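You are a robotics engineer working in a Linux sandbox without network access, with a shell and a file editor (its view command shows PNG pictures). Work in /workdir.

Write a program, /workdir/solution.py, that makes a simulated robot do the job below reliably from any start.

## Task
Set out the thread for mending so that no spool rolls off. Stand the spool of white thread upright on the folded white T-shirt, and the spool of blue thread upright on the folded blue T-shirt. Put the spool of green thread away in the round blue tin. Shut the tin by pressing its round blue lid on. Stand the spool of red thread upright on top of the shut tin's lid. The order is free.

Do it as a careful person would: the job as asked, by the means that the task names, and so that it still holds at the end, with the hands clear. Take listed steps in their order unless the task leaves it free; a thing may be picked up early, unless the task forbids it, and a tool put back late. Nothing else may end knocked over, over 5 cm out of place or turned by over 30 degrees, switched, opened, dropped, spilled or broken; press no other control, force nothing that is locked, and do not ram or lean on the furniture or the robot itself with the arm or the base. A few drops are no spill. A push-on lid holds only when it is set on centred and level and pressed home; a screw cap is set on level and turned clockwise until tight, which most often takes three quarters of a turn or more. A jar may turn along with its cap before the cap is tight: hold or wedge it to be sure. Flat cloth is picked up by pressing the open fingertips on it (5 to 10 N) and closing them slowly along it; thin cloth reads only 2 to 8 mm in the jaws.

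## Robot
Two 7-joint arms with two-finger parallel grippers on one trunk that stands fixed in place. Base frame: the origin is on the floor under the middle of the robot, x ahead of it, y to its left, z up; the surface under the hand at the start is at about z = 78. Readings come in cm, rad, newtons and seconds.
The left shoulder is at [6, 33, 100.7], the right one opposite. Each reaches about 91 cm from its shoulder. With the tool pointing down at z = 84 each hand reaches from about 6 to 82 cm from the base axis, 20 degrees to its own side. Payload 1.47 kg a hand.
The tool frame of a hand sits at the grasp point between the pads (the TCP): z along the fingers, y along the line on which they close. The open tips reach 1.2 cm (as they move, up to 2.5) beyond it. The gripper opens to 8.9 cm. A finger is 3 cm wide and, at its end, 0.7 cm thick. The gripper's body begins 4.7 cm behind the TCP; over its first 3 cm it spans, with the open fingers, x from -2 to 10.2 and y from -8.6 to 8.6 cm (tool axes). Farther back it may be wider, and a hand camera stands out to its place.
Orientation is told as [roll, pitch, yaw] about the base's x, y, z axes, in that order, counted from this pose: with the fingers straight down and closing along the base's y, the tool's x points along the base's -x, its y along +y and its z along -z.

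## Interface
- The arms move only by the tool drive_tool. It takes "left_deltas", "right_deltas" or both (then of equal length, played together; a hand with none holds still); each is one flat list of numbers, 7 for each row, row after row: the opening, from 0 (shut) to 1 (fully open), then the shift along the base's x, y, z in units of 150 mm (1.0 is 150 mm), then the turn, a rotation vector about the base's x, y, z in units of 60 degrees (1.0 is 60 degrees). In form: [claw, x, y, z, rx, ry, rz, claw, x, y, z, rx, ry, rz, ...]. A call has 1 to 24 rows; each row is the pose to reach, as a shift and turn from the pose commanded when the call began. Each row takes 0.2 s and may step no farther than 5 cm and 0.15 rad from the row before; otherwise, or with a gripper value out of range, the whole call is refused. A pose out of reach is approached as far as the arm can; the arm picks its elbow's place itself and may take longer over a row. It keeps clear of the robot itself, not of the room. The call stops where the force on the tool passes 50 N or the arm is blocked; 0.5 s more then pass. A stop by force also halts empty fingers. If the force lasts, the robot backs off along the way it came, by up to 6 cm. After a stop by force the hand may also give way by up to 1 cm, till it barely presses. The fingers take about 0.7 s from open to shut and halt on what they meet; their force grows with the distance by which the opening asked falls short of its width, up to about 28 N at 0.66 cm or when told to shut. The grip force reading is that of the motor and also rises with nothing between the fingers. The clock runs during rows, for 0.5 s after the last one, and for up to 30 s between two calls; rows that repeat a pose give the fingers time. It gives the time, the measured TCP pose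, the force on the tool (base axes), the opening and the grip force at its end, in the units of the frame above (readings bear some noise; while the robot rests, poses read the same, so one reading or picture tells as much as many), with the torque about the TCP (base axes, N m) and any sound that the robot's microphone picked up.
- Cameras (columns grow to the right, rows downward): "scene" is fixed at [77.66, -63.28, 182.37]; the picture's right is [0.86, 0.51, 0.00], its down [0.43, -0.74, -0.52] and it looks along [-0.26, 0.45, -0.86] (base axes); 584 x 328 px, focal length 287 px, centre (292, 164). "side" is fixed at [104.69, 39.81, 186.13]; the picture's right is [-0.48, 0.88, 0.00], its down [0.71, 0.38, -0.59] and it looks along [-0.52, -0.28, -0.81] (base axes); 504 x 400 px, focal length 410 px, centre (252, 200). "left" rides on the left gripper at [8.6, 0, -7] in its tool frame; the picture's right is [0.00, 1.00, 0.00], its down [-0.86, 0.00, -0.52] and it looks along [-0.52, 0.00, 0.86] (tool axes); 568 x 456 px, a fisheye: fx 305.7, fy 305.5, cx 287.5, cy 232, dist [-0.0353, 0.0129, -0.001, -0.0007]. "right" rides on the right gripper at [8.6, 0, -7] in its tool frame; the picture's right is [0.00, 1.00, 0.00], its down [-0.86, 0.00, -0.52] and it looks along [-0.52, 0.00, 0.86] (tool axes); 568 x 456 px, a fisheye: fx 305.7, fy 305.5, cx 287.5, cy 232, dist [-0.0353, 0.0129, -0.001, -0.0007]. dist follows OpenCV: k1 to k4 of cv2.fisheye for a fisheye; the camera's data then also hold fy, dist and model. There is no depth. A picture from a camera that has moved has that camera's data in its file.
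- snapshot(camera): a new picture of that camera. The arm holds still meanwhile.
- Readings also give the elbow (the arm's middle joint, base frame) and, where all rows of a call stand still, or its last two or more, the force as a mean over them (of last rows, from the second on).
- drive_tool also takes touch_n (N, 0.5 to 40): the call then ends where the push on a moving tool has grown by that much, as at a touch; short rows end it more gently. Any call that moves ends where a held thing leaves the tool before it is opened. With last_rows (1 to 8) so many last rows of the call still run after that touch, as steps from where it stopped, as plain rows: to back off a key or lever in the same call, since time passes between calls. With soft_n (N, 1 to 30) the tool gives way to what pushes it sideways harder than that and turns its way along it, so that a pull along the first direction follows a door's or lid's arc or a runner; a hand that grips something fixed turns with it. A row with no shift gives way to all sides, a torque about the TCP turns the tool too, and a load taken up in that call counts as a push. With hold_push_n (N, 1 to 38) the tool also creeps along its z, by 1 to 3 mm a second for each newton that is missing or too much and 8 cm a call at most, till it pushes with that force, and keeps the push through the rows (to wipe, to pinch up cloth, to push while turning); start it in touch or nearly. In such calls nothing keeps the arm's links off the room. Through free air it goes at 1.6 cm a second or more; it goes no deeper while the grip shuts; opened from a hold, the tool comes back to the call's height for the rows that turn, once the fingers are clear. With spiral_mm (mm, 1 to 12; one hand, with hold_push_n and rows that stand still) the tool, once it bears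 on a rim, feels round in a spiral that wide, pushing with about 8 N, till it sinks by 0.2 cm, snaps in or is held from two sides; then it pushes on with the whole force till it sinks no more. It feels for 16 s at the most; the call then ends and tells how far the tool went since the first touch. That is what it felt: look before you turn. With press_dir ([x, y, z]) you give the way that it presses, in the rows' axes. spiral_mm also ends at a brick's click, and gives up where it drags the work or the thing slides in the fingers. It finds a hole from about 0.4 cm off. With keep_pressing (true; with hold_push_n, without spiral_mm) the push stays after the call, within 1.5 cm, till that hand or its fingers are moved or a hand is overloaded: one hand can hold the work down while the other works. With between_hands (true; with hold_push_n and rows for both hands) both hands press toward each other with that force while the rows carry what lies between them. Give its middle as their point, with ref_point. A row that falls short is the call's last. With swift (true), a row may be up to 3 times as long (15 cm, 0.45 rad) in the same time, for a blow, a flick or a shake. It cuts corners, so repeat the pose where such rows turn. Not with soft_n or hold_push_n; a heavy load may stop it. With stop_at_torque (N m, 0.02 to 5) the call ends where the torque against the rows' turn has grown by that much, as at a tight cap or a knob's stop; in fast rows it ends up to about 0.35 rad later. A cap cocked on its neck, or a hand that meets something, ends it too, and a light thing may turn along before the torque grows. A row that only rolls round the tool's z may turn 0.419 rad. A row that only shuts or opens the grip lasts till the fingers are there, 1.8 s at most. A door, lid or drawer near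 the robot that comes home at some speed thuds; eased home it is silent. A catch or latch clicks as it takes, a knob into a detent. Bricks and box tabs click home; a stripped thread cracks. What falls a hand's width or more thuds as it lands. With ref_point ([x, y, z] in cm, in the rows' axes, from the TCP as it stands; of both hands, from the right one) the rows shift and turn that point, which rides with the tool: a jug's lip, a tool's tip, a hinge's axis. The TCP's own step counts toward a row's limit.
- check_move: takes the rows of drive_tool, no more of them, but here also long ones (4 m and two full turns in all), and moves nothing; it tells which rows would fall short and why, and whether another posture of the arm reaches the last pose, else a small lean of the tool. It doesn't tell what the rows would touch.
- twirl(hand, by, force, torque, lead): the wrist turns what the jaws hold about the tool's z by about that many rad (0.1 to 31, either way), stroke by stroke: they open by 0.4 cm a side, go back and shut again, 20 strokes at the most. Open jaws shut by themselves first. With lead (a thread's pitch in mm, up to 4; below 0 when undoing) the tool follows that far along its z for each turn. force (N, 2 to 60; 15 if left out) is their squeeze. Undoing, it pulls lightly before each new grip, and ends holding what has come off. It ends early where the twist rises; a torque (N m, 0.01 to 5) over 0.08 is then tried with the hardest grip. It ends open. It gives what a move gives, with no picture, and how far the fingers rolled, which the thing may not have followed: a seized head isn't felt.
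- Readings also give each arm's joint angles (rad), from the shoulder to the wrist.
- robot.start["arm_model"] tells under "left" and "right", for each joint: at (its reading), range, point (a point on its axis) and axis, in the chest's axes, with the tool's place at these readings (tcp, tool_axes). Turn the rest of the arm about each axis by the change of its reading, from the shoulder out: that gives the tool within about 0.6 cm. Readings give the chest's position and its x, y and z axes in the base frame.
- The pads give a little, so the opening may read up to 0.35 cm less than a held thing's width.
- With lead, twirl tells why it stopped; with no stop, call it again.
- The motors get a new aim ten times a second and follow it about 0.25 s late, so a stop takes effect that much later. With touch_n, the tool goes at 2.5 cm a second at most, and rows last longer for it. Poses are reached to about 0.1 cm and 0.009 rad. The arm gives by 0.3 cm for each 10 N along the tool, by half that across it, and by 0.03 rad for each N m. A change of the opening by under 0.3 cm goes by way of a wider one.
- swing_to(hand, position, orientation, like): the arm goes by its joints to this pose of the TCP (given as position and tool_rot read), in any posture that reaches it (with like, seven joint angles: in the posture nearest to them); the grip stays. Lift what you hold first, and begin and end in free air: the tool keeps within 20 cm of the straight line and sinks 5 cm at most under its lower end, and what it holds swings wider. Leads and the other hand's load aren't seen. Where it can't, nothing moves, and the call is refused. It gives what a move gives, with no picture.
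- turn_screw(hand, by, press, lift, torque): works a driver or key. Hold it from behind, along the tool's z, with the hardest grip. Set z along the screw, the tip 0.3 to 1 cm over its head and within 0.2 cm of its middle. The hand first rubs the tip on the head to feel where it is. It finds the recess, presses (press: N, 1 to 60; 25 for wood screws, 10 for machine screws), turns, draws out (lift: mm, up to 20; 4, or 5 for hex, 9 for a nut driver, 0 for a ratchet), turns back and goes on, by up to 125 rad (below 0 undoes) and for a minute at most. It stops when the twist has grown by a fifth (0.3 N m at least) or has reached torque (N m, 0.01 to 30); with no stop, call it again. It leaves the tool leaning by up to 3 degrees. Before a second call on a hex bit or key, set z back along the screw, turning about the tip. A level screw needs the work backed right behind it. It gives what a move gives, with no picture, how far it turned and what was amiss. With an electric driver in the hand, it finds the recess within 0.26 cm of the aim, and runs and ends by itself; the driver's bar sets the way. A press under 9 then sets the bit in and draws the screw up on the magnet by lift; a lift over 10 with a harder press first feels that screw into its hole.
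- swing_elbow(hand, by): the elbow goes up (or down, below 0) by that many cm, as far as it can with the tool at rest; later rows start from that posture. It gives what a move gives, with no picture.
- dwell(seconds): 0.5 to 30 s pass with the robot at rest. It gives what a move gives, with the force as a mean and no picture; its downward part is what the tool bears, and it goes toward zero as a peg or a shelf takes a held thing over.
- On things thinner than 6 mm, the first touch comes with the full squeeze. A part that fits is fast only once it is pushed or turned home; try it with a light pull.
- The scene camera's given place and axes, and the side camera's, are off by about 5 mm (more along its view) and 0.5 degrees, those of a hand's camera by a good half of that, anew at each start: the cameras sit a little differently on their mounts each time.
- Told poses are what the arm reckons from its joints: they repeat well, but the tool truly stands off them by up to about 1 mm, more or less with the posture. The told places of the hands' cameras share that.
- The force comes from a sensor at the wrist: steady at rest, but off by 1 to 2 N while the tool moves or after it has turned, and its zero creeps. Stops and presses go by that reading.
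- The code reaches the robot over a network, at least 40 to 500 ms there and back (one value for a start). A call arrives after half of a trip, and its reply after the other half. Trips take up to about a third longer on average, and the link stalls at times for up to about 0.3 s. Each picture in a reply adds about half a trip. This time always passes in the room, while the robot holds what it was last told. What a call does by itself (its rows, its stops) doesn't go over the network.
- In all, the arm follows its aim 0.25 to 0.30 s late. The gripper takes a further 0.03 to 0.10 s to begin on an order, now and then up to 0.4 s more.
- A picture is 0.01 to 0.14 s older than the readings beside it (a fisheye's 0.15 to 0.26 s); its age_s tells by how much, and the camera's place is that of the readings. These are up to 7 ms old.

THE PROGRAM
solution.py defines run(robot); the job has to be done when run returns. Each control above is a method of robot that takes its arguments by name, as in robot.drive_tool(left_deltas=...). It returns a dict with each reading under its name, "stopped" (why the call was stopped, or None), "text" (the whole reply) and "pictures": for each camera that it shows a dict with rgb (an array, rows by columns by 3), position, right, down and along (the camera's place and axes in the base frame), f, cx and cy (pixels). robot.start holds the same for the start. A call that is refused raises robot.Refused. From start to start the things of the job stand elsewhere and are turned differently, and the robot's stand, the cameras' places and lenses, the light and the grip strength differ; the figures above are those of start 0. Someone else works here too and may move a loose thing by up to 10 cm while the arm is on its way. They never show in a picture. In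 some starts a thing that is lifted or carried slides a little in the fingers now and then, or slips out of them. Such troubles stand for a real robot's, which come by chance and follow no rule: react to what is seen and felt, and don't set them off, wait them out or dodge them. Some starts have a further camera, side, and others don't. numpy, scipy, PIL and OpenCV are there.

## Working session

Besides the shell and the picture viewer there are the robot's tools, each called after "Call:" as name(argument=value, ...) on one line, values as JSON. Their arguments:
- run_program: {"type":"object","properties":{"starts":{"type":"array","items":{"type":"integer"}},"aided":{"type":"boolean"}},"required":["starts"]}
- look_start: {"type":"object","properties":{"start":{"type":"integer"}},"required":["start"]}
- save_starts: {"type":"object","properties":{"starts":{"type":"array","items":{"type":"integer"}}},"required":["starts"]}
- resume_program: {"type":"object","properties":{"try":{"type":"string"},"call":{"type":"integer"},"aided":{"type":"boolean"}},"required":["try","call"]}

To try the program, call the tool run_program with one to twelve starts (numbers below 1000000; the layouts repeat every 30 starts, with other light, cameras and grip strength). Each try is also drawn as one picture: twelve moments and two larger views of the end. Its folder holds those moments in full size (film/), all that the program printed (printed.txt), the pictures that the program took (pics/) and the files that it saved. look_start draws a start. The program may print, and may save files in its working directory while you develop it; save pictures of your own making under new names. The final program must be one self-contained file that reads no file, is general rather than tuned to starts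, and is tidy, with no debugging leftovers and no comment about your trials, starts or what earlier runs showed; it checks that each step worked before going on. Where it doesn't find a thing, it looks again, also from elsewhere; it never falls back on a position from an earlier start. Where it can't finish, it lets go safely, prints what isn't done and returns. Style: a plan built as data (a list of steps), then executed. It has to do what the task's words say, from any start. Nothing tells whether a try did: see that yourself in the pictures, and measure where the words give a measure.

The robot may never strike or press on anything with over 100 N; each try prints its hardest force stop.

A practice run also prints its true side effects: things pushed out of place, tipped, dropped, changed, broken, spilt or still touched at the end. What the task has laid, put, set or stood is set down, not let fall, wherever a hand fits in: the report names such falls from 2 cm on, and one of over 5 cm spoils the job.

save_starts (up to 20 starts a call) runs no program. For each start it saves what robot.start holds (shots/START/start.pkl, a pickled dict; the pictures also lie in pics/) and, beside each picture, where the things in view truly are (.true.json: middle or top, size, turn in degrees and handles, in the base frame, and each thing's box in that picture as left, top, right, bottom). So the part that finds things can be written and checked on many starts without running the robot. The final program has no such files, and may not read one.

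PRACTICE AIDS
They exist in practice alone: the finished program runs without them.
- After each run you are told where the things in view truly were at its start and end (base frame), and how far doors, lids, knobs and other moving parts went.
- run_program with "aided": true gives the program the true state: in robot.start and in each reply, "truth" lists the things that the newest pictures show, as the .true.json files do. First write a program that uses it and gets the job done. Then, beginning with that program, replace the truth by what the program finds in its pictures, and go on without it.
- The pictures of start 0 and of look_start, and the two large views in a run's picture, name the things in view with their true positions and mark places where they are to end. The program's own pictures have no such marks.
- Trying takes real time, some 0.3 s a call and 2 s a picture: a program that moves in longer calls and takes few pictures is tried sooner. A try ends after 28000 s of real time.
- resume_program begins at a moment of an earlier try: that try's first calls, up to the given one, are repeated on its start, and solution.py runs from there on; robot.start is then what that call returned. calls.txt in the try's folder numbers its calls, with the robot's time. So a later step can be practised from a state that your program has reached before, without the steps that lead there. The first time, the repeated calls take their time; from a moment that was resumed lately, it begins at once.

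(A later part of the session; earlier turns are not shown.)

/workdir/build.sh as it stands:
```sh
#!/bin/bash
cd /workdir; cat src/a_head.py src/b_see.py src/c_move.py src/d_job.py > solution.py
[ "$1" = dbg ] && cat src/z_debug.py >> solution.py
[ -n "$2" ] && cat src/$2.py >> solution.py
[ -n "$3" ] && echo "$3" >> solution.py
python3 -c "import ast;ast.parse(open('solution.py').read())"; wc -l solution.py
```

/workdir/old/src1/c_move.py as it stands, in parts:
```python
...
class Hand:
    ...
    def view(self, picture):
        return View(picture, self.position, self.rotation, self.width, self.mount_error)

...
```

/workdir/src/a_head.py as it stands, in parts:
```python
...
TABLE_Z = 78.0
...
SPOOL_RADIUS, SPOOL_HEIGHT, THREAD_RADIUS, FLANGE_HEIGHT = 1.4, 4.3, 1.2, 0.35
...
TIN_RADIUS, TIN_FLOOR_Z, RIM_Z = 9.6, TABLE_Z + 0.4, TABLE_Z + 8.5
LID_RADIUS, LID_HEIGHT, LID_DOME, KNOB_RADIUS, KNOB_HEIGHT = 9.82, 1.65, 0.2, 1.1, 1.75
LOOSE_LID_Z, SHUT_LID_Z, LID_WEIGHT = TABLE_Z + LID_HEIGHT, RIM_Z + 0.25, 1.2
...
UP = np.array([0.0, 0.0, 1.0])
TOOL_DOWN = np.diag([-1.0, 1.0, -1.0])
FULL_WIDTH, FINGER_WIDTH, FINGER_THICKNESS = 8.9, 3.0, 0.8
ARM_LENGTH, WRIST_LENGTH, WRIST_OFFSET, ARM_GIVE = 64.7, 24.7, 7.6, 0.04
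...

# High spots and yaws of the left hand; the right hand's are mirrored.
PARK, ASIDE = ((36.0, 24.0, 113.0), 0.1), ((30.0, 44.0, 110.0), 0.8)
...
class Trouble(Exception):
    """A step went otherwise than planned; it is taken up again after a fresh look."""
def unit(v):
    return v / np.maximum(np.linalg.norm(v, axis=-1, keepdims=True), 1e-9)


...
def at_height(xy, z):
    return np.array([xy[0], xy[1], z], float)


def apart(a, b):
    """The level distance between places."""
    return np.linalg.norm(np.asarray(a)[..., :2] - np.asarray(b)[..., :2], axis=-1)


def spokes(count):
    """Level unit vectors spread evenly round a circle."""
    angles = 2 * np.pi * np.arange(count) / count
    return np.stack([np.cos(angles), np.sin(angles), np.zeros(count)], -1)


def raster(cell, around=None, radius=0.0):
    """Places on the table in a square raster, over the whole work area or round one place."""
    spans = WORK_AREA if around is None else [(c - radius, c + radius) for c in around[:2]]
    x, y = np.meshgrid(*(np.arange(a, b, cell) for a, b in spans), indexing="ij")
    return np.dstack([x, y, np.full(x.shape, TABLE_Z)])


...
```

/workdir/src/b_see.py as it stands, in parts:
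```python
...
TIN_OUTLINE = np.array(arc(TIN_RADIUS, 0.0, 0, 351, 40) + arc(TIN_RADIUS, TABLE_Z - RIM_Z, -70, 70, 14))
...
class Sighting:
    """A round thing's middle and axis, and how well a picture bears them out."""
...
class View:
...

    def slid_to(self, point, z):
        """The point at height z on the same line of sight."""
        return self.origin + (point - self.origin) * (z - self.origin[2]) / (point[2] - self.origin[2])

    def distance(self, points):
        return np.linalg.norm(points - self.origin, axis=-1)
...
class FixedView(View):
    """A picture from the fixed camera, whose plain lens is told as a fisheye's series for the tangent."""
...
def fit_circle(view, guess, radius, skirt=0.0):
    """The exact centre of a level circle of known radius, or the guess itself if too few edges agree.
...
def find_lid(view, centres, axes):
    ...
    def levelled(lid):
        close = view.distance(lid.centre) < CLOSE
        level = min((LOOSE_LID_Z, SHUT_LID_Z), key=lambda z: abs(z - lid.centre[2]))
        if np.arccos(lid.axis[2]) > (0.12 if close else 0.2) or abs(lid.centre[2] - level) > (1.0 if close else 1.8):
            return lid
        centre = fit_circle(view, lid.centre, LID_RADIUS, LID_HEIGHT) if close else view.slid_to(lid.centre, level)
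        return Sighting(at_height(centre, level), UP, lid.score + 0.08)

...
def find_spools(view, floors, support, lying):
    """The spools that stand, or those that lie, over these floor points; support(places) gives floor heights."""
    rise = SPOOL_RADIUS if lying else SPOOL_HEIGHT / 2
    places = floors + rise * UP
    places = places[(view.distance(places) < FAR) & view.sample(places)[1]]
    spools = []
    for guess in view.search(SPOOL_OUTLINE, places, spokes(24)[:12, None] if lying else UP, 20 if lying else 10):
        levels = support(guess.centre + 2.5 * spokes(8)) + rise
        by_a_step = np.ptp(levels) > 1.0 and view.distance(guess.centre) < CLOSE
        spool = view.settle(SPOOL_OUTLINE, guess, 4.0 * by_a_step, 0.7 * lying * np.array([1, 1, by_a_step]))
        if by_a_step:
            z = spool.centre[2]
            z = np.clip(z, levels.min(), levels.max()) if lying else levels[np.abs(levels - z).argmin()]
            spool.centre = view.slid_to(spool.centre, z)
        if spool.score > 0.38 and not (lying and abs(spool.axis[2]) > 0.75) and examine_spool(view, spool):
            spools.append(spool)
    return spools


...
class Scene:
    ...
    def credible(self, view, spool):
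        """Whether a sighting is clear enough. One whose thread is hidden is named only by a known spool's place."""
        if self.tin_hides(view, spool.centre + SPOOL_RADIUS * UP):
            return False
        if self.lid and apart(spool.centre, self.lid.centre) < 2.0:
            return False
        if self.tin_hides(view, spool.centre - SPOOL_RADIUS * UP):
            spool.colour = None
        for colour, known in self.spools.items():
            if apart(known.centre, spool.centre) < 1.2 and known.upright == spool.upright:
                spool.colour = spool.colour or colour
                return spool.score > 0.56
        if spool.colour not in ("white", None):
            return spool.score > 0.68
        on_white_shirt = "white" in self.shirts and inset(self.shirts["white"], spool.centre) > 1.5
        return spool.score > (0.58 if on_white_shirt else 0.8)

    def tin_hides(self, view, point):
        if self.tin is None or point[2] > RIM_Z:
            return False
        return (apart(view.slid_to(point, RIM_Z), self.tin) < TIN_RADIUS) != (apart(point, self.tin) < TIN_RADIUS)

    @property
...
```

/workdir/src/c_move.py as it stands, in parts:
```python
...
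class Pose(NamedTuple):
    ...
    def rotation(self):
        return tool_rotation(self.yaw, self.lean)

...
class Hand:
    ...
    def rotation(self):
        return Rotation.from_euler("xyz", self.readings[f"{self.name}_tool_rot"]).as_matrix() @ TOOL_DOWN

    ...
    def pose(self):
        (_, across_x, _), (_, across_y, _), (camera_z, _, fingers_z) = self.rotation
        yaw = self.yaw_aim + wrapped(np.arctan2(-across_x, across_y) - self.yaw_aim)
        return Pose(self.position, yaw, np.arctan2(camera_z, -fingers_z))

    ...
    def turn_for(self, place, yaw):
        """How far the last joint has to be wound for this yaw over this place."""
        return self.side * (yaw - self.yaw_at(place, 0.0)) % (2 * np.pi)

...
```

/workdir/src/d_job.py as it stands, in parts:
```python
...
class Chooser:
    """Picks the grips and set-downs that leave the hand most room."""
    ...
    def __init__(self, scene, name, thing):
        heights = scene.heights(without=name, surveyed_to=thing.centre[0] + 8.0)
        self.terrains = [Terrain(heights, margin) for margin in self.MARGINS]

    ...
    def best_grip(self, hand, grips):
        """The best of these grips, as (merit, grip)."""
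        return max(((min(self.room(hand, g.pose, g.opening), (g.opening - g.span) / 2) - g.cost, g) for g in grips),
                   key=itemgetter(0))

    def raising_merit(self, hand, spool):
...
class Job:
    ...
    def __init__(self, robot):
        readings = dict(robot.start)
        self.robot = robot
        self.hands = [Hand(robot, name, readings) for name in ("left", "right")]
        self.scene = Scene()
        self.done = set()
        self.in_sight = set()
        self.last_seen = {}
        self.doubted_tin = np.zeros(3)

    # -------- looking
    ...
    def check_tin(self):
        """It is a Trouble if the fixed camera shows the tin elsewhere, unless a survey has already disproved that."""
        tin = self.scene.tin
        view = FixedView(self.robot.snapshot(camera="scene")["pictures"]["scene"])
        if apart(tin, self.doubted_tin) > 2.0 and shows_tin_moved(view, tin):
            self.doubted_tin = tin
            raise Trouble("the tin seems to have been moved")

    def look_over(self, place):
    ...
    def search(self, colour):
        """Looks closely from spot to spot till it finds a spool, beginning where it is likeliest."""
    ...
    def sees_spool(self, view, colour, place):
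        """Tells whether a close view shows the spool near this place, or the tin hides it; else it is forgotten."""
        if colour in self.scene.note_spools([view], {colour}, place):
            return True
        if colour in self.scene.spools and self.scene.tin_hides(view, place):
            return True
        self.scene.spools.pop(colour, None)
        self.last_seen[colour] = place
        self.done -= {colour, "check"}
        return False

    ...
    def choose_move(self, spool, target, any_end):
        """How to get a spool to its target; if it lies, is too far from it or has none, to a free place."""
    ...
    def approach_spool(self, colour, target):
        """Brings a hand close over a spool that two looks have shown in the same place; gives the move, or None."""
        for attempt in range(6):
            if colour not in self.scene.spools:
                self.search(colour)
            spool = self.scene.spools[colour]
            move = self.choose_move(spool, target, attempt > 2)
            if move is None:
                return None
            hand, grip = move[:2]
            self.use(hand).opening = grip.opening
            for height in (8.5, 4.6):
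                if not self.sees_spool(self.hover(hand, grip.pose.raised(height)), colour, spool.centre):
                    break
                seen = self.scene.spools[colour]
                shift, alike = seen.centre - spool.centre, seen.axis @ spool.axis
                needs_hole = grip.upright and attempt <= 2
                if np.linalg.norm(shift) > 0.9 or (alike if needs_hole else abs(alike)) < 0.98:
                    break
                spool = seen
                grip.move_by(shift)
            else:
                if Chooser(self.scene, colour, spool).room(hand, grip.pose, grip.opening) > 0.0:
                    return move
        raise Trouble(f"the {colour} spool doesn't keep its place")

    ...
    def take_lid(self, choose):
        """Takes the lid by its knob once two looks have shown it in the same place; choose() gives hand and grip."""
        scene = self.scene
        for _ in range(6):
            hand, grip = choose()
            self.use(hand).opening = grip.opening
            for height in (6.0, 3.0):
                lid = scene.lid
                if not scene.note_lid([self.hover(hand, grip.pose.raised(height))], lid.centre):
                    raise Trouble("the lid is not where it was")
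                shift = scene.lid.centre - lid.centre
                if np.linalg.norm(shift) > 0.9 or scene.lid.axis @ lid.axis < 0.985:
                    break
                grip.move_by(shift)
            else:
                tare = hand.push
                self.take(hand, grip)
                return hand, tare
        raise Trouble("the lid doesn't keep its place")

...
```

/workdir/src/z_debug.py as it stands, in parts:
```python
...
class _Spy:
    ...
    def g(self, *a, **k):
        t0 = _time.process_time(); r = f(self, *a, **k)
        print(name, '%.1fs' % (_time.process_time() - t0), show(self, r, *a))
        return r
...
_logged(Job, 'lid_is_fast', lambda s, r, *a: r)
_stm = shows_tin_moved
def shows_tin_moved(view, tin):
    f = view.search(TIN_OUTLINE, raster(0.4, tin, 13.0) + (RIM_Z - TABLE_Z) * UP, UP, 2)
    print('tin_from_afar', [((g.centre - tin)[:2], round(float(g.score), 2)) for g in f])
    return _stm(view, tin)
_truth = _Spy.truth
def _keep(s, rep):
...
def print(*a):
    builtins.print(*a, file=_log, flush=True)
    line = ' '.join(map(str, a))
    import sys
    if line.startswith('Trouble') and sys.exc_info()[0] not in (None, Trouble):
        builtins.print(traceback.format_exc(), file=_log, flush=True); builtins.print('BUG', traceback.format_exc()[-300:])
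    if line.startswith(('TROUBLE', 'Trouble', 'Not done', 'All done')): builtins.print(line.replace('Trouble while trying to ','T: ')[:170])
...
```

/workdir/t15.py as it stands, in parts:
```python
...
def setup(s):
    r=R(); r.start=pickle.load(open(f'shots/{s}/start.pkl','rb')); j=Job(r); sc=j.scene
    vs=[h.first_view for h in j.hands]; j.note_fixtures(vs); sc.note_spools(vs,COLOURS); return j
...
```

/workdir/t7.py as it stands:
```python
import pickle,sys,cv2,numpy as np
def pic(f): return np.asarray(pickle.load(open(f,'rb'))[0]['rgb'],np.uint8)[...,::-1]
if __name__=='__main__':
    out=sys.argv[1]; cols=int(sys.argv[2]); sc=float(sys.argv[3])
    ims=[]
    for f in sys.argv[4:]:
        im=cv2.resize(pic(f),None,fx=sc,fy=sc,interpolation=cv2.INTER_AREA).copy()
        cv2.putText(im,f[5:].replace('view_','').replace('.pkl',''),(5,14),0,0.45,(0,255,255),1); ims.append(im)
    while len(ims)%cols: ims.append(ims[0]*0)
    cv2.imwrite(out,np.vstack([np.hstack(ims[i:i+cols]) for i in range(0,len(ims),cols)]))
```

```bash
cd /workdir && R=runs/024_start92; ls $R/view* | head -12 | tr '\n' ' '; python3 t7.py v/a.png 3 0.75 $(ls $R/view* | sed -n 3,5p) $(ls $R/view* | sed -n 6,8p)
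```

```text
runs/024_start92/view_003_left.pkl runs/024_start92/view_004_right.pkl runs/024_start92/view_009_left.pkl runs/024_start92/view_013_left.pkl runs/024_start92/view_017_left.pkl runs/024_start92/view_019_left.pkl runs/024_start92/view_024_left.pkl runs/024_start92/view_025_right.pkl runs/024_start92/view_030_left.pkl runs/024_start92/view_032_left.pkl runs/024_start92/view_037_left.pkl runs/024_start92/view_038_right.pkl 
```

View /workdir/v/a.png

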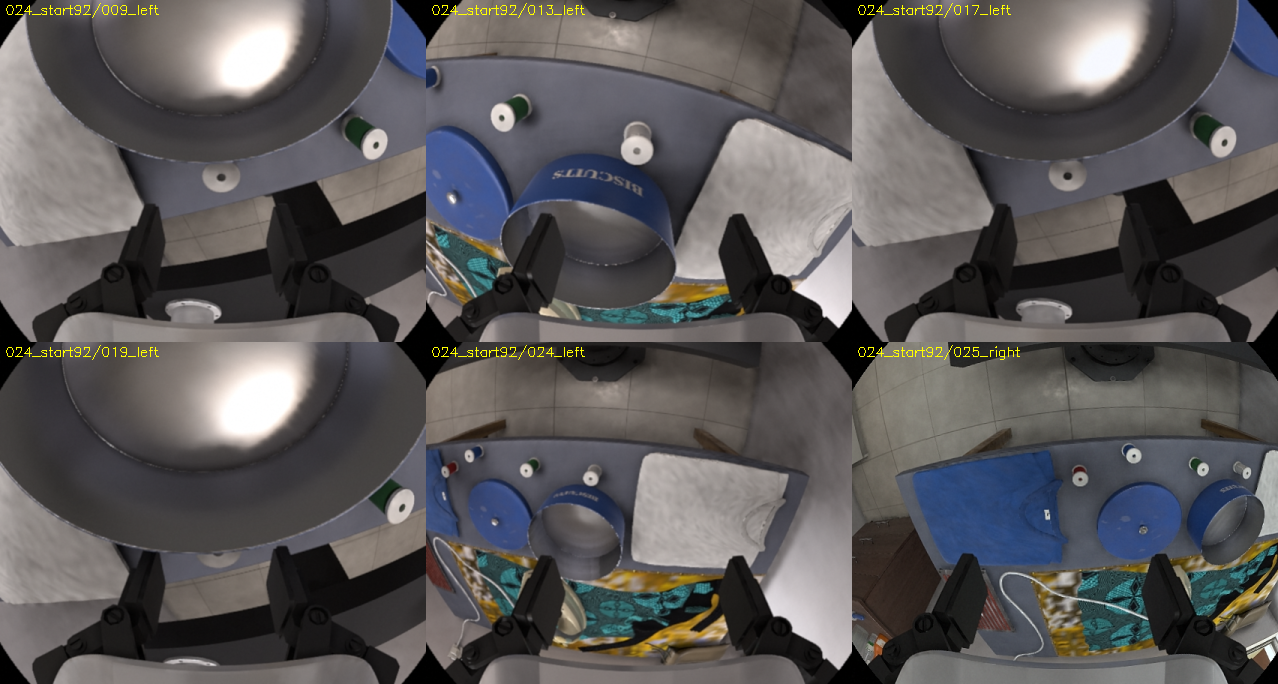

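```bash
cd /workdir && python3 - <<'E'
def sub(f,a,b):
    s=open(f).read(); assert s.count(a)==1,(f,a,s.count(a)); open(f,'w').write(s.replace(a,b))
A,B,D='src/a_head.py','src/b_see.py','src/d_job.py'
sub(A,'''TOOL_DOWN = np.diag([-1.0, 1.0, -1.0])
''','''TOOL_DOWN, CAMERA_PLACE = np.diag([-1.0, 1.0, -1.0]), np.array([8.6, 0.0, -7.0])
''')
sub(A,'''def spokes(count):''','''def slid_to(eye, point, z):
    """The point at height z on the line of sight from the eye through this point."""
    return eye + (point - eye) * (z - eye[2]) / (point[2] - eye[2])


def spokes(count):''')
sub(B,'''    def slid_to(self, point, z):
        """The point at height z on the same line of sight."""
        return self.origin + (point - self.origin) * (z - self.origin[2]) / (point[2] - self.origin[2])

''','')
sub(B,'''        centre = fit_circle(view, lid.centre, LID_RADIUS, LID_HEIGHT) if close else view.slid_to(lid.centre, level)
''','''        if close:
            centre = fit_circle(view, lid.centre, LID_RADIUS, LID_HEIGHT)
        else:
            centre = slid_to(view.origin, lid.centre, level)
''')
sub(B,'spool.centre = view.slid_to(spool.centre, z)','spool.centre = slid_to(view.origin, spool.centre, z)')
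sub(B,'''        if self.tin_hides(view, spool.centre + SPOOL_RADIUS * UP):
            return False''','''        if self.tin_hides(view.origin, spool.centre + SPOOL_RADIUS * UP):
            return False''')
sub(B,'''        if self.tin_hides(view, spool.centre - SPOOL_RADIUS * UP):
            spool.colour = None
        for colour, known in self.spools.items():
            if apart(known.centre, spool.centre) < 1.2 and known.upright == spool.upright:
                spool.colour = spool.colour or colour
                return spool.score > 0.56
''','''        near_side = unit((view.origin - spool.centre) * [1, 1, 0])
        if self.tin_hides(view.origin, spool.centre + SPOOL_RADIUS * (near_side - UP)):
            spool.colour = None
        for colour, known in self.spools.items():
            if apart(known.centre, spool.centre) < 1.2 and known.upright == spool.upright:
                if spool.colour is None or spool.colour == "white" and spool.score < 0.9:
                    spool.colour = colour
                return spool.score > 0.56
''')
sub(B,'''    def tin_hides(self, view, point):
        if self.tin is None or point[2] > RIM_Z:
            return False
        return (apart(view.slid_to(point, RIM_Z), self.tin) < TIN_RADIUS) != (apart(point, self.tin) < TIN_RADIUS)
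''','''    def tin_hides(self, eye, point):
        if self.tin is None or point[2] > RIM_Z:
            return False
        return (apart(slid_to(eye, point, RIM_Z), self.tin) < TIN_RADIUS) != (apart(point, self.tin) < TIN_RADIUS)
''')
sub(D,'self.scene.tin_hides(view, place)','self.scene.tin_hides(view.origin, place)')
sub(D,'''        heights = scene.heights(without=name, surveyed_to=thing.centre[0] + 8.0)
''','''        self.scene = scene
        heights = scene.heights(without=name, surveyed_to=thing.centre[0] + 8.0)
''')
sub(D,'''        """The best of these grips, as (merit, grip)."""
        return max(((min(self.room(hand, g.pose, g.opening), (g.opening - g.span) / 2) - g.cost, g) for g in grips),
                   key=itemgetter(0))
''','''        """The best of these grips, as (merit, grip); the camera should see the thing on the way down."""
        def merit(grip):
            eye = grip.pose.position + grip.pose.rotation @ CAMERA_PLACE + SPOOL_LOOKS[-1] * UP
            room = min(self.room(hand, grip.pose, grip.opening), (grip.opening - grip.span) / 2)
            return room - grip.cost - 0.7 * self.scene.tin_hides(eye, grip.centre)

        return max(((merit(grip), grip) for grip in grips), key=itemgetter(0))
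''')
sub(D,'for height in (8.5, 4.6):','for height in SPOOL_LOOKS:')
sub(D,'for height in (6.0, 3.0):','for height in LID_LOOKS:')
sub(A,'''# High spots and yaws''','''# Heights over a grip from which the thing is looked at on the way down.
SPOOL_LOOKS, LID_LOOKS = (8.5, 4.6), (6.0, 3.0)

# High spots and yaws''')
E
grep -n "slid_to\|tin_hides" src/*.py t15.py t16.py | cut -c1-120; cat t15.py | head -30; ls shots | tr '\n' ' '
```

```text
src/a_head.py:72:def slid_to(eye, point, z):
src/b_see.py:274:            centre = slid_to(view.origin, lid.centre, level)
src/b_see.py:335:            spool.centre = slid_to(view.origin, spool.centre, z)
src/b_see.py:470:        if self.tin_hides(view.origin, spool.centre + SPOOL_RADIUS * UP):
src/b_see.py:475:        if self.tin_hides(view.origin, spool.centre + SPOOL_RADIUS * (near_side - UP)):
src/b_see.py:487:    def tin_hides(self, eye, point):
src/b_see.py:490:        return (apart(slid_to(eye, point, RIM_Z), self.tin) < TIN_RADIUS) != (apart(point, self.tin) < 
src/d_job.py:131:            return room - grip.cost - 0.7 * self.scene.tin_hides(eye, grip.centre)
src/d_job.py:255:        if colour in self.scene.spools and self.scene.tin_hides(view.origin, place):
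# offline: planning for lying spools all over the table
import pickle,sys,time,numpy as np
exec(''.join(open('src/%s.py'%n).read() for n in ('a_head','b_see','c_move','d_job')))
np.set_printoptions(precision=1,suppress=True)
class R: pass
import json,glob
def setup(s):
    r=R(); r.start=pickle.load(open(f'shots/{s}/start.pkl','rb')); j=Job(r); sc=j.scene
    vs=[h.first_view for h in j.hands]; j.note_fixtures(vs); sc.note_spools(vs,COLOURS); return j
rng=np.random.default_rng(1)
for s in map(int,sys.argv[1:]):
    j=setup(s); sc=j.scene; from collections import Counter; C=Counter(); tt=[]
    for k in range(40):
        col=['white','blue'][k%2]; sg=1 if col=='white' else -1
        old=sc.spools.get(col)
        while True:
            p=np.array([rng.uniform(sc.tin[0]-19,sc.tin[0]+2),sg*rng.uniform(5,50),0.]); 
            lv=sc.support(p+2.3*spokes(8))
            if np.ptp(lv)<0.1 and lv[0] in (78,80) and all(apart(p,o.centre)>4 for c,o in sc.spools.items() if c!=col): break
        p[2]=lv[0]+1.4; a=rng.uniform(0,6.28); sp=Sighting(p,np.array([np.cos(a),np.sin(a),0]),1,col); seq=''
        for n in range(4):
            sc.spools[col]=sp; t=time.time(); m=j.choose_move(sp,col,False); tt.append(time.time()-t)
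            if m is None: seq+='X'; print(s,'stuck',sp.centre,sp.axis,sc.tin); break
            h,g,pl,d=m
            if g.upright: seq+='R'; break
            seq+='e' if g.span>4 else 'f'
            del sc.spools[col]
            pose=Chooser(sc,None,Sighting(pl[0],UP,1)).best_put(h,g,pl,False)[1]
            Rr=pose.rotation@g.pose.rotation.T
            sp=Sighting(pose.position+Rr@(sp.centre-g.pose.position),unit(Rr@sp.axis*[1,1,0]),1,col)
0 1 10 11 12 13 14 15 16 17 18 19 2 3 4 5 6 7 8 9 
```

```bash
cd /workdir && cat > ts17.py <<'E'
import glob,re,numpy as np
from numpy import array
rows=[]
for f in sorted(glob.glob('runs/*/log.txt')):
    for l in open(f):
        if l.startswith('tin_from_afar'):
            L=eval(l[14:])
            if L and np.linalg.norm(L[0][0])>3: print(f[5:-8],L)
            rows.append(L)
print(len(rows), np.percentile([L[0][1] if L else 0 for L in rows],[0,1,5,25,50]))
E
python3 ts17.py | cut -c1-150
cat > t18.py <<'E'
exec(open('t15.py').read().split("rng=")[0])
for s in range(20):
    j=setup(s); sc=j.scene; out=[]
    for c in ('white','blue','green','red'):
        if c not in sc.spools: out.append(c+' ?'); continue
        if c=='red': sc.shut=True; sc.lid=Sighting(at_height(sc.tin,SHUT_LID_Z),UP,1)
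        sp=sc.spools[c]; h,g,pl,d=j.choose_move(sp,{'green':'tin','red':'lid'}.get(c,c),False)
        eye=g.pose.position+g.pose.rotation@CAMERA_PLACE+4.6*UP
        out.append('%s t%.1f l%.2f o%.1f r%.1f%s%s'%(h.name[0],h.turn_for(sp.centre,g.pose.yaw),g.pose.lean,g.opening,Chooser(sc,c,sp).room(h,g.pose,g.opening),'' if d else ' RELAY',' HID' if sc.tin_hides(eye,sp.centre) else ''))
        del sc.spools[c]
    print(s,' | '.join(out))
E
python3 t18.py
```

```text
012_start11 [(array([  4.2, -13. ]), 0.47), (array([-0.6, -1.8]), 0.35)]
019_start34 [(array([2.6, 2.2]), 0.78), (array([2.2, 0.2]), 0.52)]
019_start39 [(array([-11.4,   1.4]), 0.35), (array([-8.2,  3.8]), 0.32)]
020_start11 [(array([  4.2, -13. ]), 0.45), (array([  2.2, -11.8]), 0.34)]
020_start5 [(array([0.2, 8.6]), 0.8), (array([3. , 9.8]), 0.55)]
022_start63 [(array([3. , 5.4]), 0.73), (array([1., 1.]), 0.7)]
024_start63 [(array([3.4, 5.4]), 0.74), (array([1., 1.]), 0.68)]
413 [0.3    0.3412 0.506  0.72   0.77  ]
0 l t2.0 l0.00 o6.0 r1.2 | r t0.7 l0.00 o6.0 r1.2 | l t0.7 l0.00 o6.0 r1.2 | l t0.7 l-0.12 o6.0 r1.2
1 l t0.7 l0.00 o6.0 r1.2 | r t0.7 l0.00 o5.2 r1.2 | l t0.7 l0.00 o6.0 r1.2 | l t0.7 l0.00 o6.0 r1.2
2 l t0.7 l-0.12 o6.0 r0.8 | r t0.7 l0.00 o6.0 r1.2 | l t0.7 l0.00 o6.0 r1.2 | r t1.3 l-0.12 o6.0 r1.2
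3 l t1.7 l0.00 o6.0 r1.2 | r t0.7 l0.00 o6.0 r1.2 | l t0.7 l0.00 o6.0 r1.2 | r t0.9 l-0.12 o6.0 r1.2
4 l t0.7 l0.00 o6.0 r1.2 | r t0.7 l0.00 o6.0 r1.2 | l t0.7 l0.00 o6.0 r1.2 | l t0.7 l-0.12 o6.0 r1.2
5 l t0.7 l0.00 o6.0 r1.2 | r t0.7 l0.00 o5.2 r1.2 | l t0.7 l0.00 o6.0 r1.2 | l t0.7 l-0.12 o6.0 r1.2
6 l t0.7 l-0.12 o6.0 r1.2 | r t0.7 l0.00 o6.0 r1.2 | l t0.7 l0.00 o6.0 r1.2 | l t0.7 l-0.12 o6.0 r1.2
7 l t0.7 l0.00 o6.0 r1.2 | r t0.7 l0.00 o6.0 r1.2 | l t0.7 l0.00 o6.0 r1.2 | l t0.7 l-0.12 o6.0 r1.2
8 l t0.7 l0.00 o6.0 r1.2 | r t0.7 l0.00 o6.0 r1.2 | l t0.7 l0.00 o6.0 r1.2 | r t1.7 l-0.12 o6.0 r1.2
9 l t0.7 l-0.12 o6.0 r1.2 | r t1.4 l0.00 o6.0 r1.2 | l t0.7 l0.00 o6.0 r1.2 | l t0.7 l-0.12 o6.0 r1.2
10 l t1.4 l-0.24 o6.0 r1.2 | r t0.7 l0.00 o6.0 r1.2 | l t1.7 l0.00 o6.0 r1.2 | l t0.7 l-0.12 o6.0 r1.2
11 l t0.7 l0.00 o6.0 r1.2 | r t0.7 l0.00 o6.0 r1.2 | l t1.3 l0.00 o6.0 r1.2 | l t0.7 l-0.12 o6.0 r1.2
12 l t0.7 l0.00 o6.0 r1.2 | r t0.7 l0.00 o6.0 r1.2 | l t0.8 l0.00 o5.2 r1.2 | l t0.7 l-0.12 o6.0 r1.2
13 l t0.9 l0.00 o5.2 r1.2 | r t0.7 l0.00 o6.0 r1.2 | r t1.0 l0.00 o6.0 r1.2 | l t0.7 l-0.12 o6.0 r1.2
14 l t0.7 l0.00 o6.0 r1.2 | r t0.7 l0.00 o6.0 r1.2 | l t1.0 l0.00 o4.4 r0.2 | l t0.7 l-0.12 o6.0 r1.2
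15 l t0.7 l0.00 o6.0 r1.2 | r t1.7 l0.00 o6.0 r1.2 | l t0.7 l0.00 o6.0 r1.2 | l t0.7 l-0.12 o6.0 r1.2
16 l t0.7 l0.00 o5.2 r1.2 | r t2.1 l0.00 o6.0 r1.2 | l t0.7 l0.00 o6.0 r1.2 | l t0.7 l-0.12 o6.0 r1.2
17 l t0.7 l0.00 o6.0 r1.2 | r t1.4 l0.00 o5.2 r1.2 | l t0.7 l0.00 o6.0 r1.2 | l t0.7 l-0.12 o6.0 r1.2
18 l t0.7 l0.00 o6.0 r1.2 | r t0.7 l0.00 o6.0 r1.2 | l t0.7 l0.00 o6.0 r1.2 | l t0.7 l0.00 o6.0 r1.2
19 l t0.7 l0.00 o6.0 r1.2 | r t0.7 l0.00 o5.2 r1.2 | l t0.7 l0.00 o6.0 r1.2 | l t0.7 l-0.12 o6.0 r1.2
```

```bash
cd /workdir && python3 - <<'E'
def sub(f,a,b):
    s=open(f).read(); assert s.count(a)==1,(f,a,s.count(a)); open(f,'w').write(s.replace(a,b))
A,B,D,Z='src/a_head.py','src/b_see.py','src/d_job.py','src/z_debug.py'
sub(B,'''def shows_tin_moved(view, tin):
    """Whether a view from afar shows the tin clearly off the place where it was."""
    found = view.search(TIN_OUTLINE, raster(0.4, tin, 13.0) + (RIM_Z - TABLE_Z) * UP, UP, 1)
    return any(rim.score > 0.55 and apart(rim.centre, tin) > 3.0 for rim in found)
''','''def glimpse_tin(view, around):
    """Roughly where a view from afar shows the tin's rim near this place, or None."""
    found = view.search(TIN_OUTLINE, raster(0.4, around, 13.0) + (RIM_Z - TABLE_Z) * UP, UP, 1)
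    return next((rim.centre for rim in found if rim.score > 0.55), None)
''')
sub(D,'''        self.doubted_tin = np.zeros(3)
''','''        self.glimpses = []
''')
sub(D,'''        """It is a Trouble if the fixed camera shows the tin elsewhere, unless a survey has already disproved that."""
        tin = self.scene.tin
        view = FixedView(self.robot.snapshot(camera="scene")["pictures"]["scene"])
        if apart(tin, self.doubted_tin) > 2.0 and shows_tin_moved(view, tin):
            self.doubted_tin = tin
            raise Trouble("the tin seems to have been moved")
''','''        """It is a Trouble if the fixed camera shows the tin at a place that no survey has looked into."""
        tin = self.scene.tin
        glimpse = glimpse_tin(FixedView(self.robot.snapshot(camera="scene")["pictures"]["scene"]), tin)
        if glimpse is not None and all(apart(glimpse, place) > 3.0 for place in [tin, *self.glimpses]):
            self.glimpses.append(glimpse)
            raise Trouble("the tin seems to have been moved")
''')
sub(Z,'''_stm = shows_tin_moved
def shows_tin_moved(view, tin):''','''_stm = glimpse_tin
def glimpse_tin(view, tin):''')
E
./build.sh dbg
```

```text
1564 solution.py
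```

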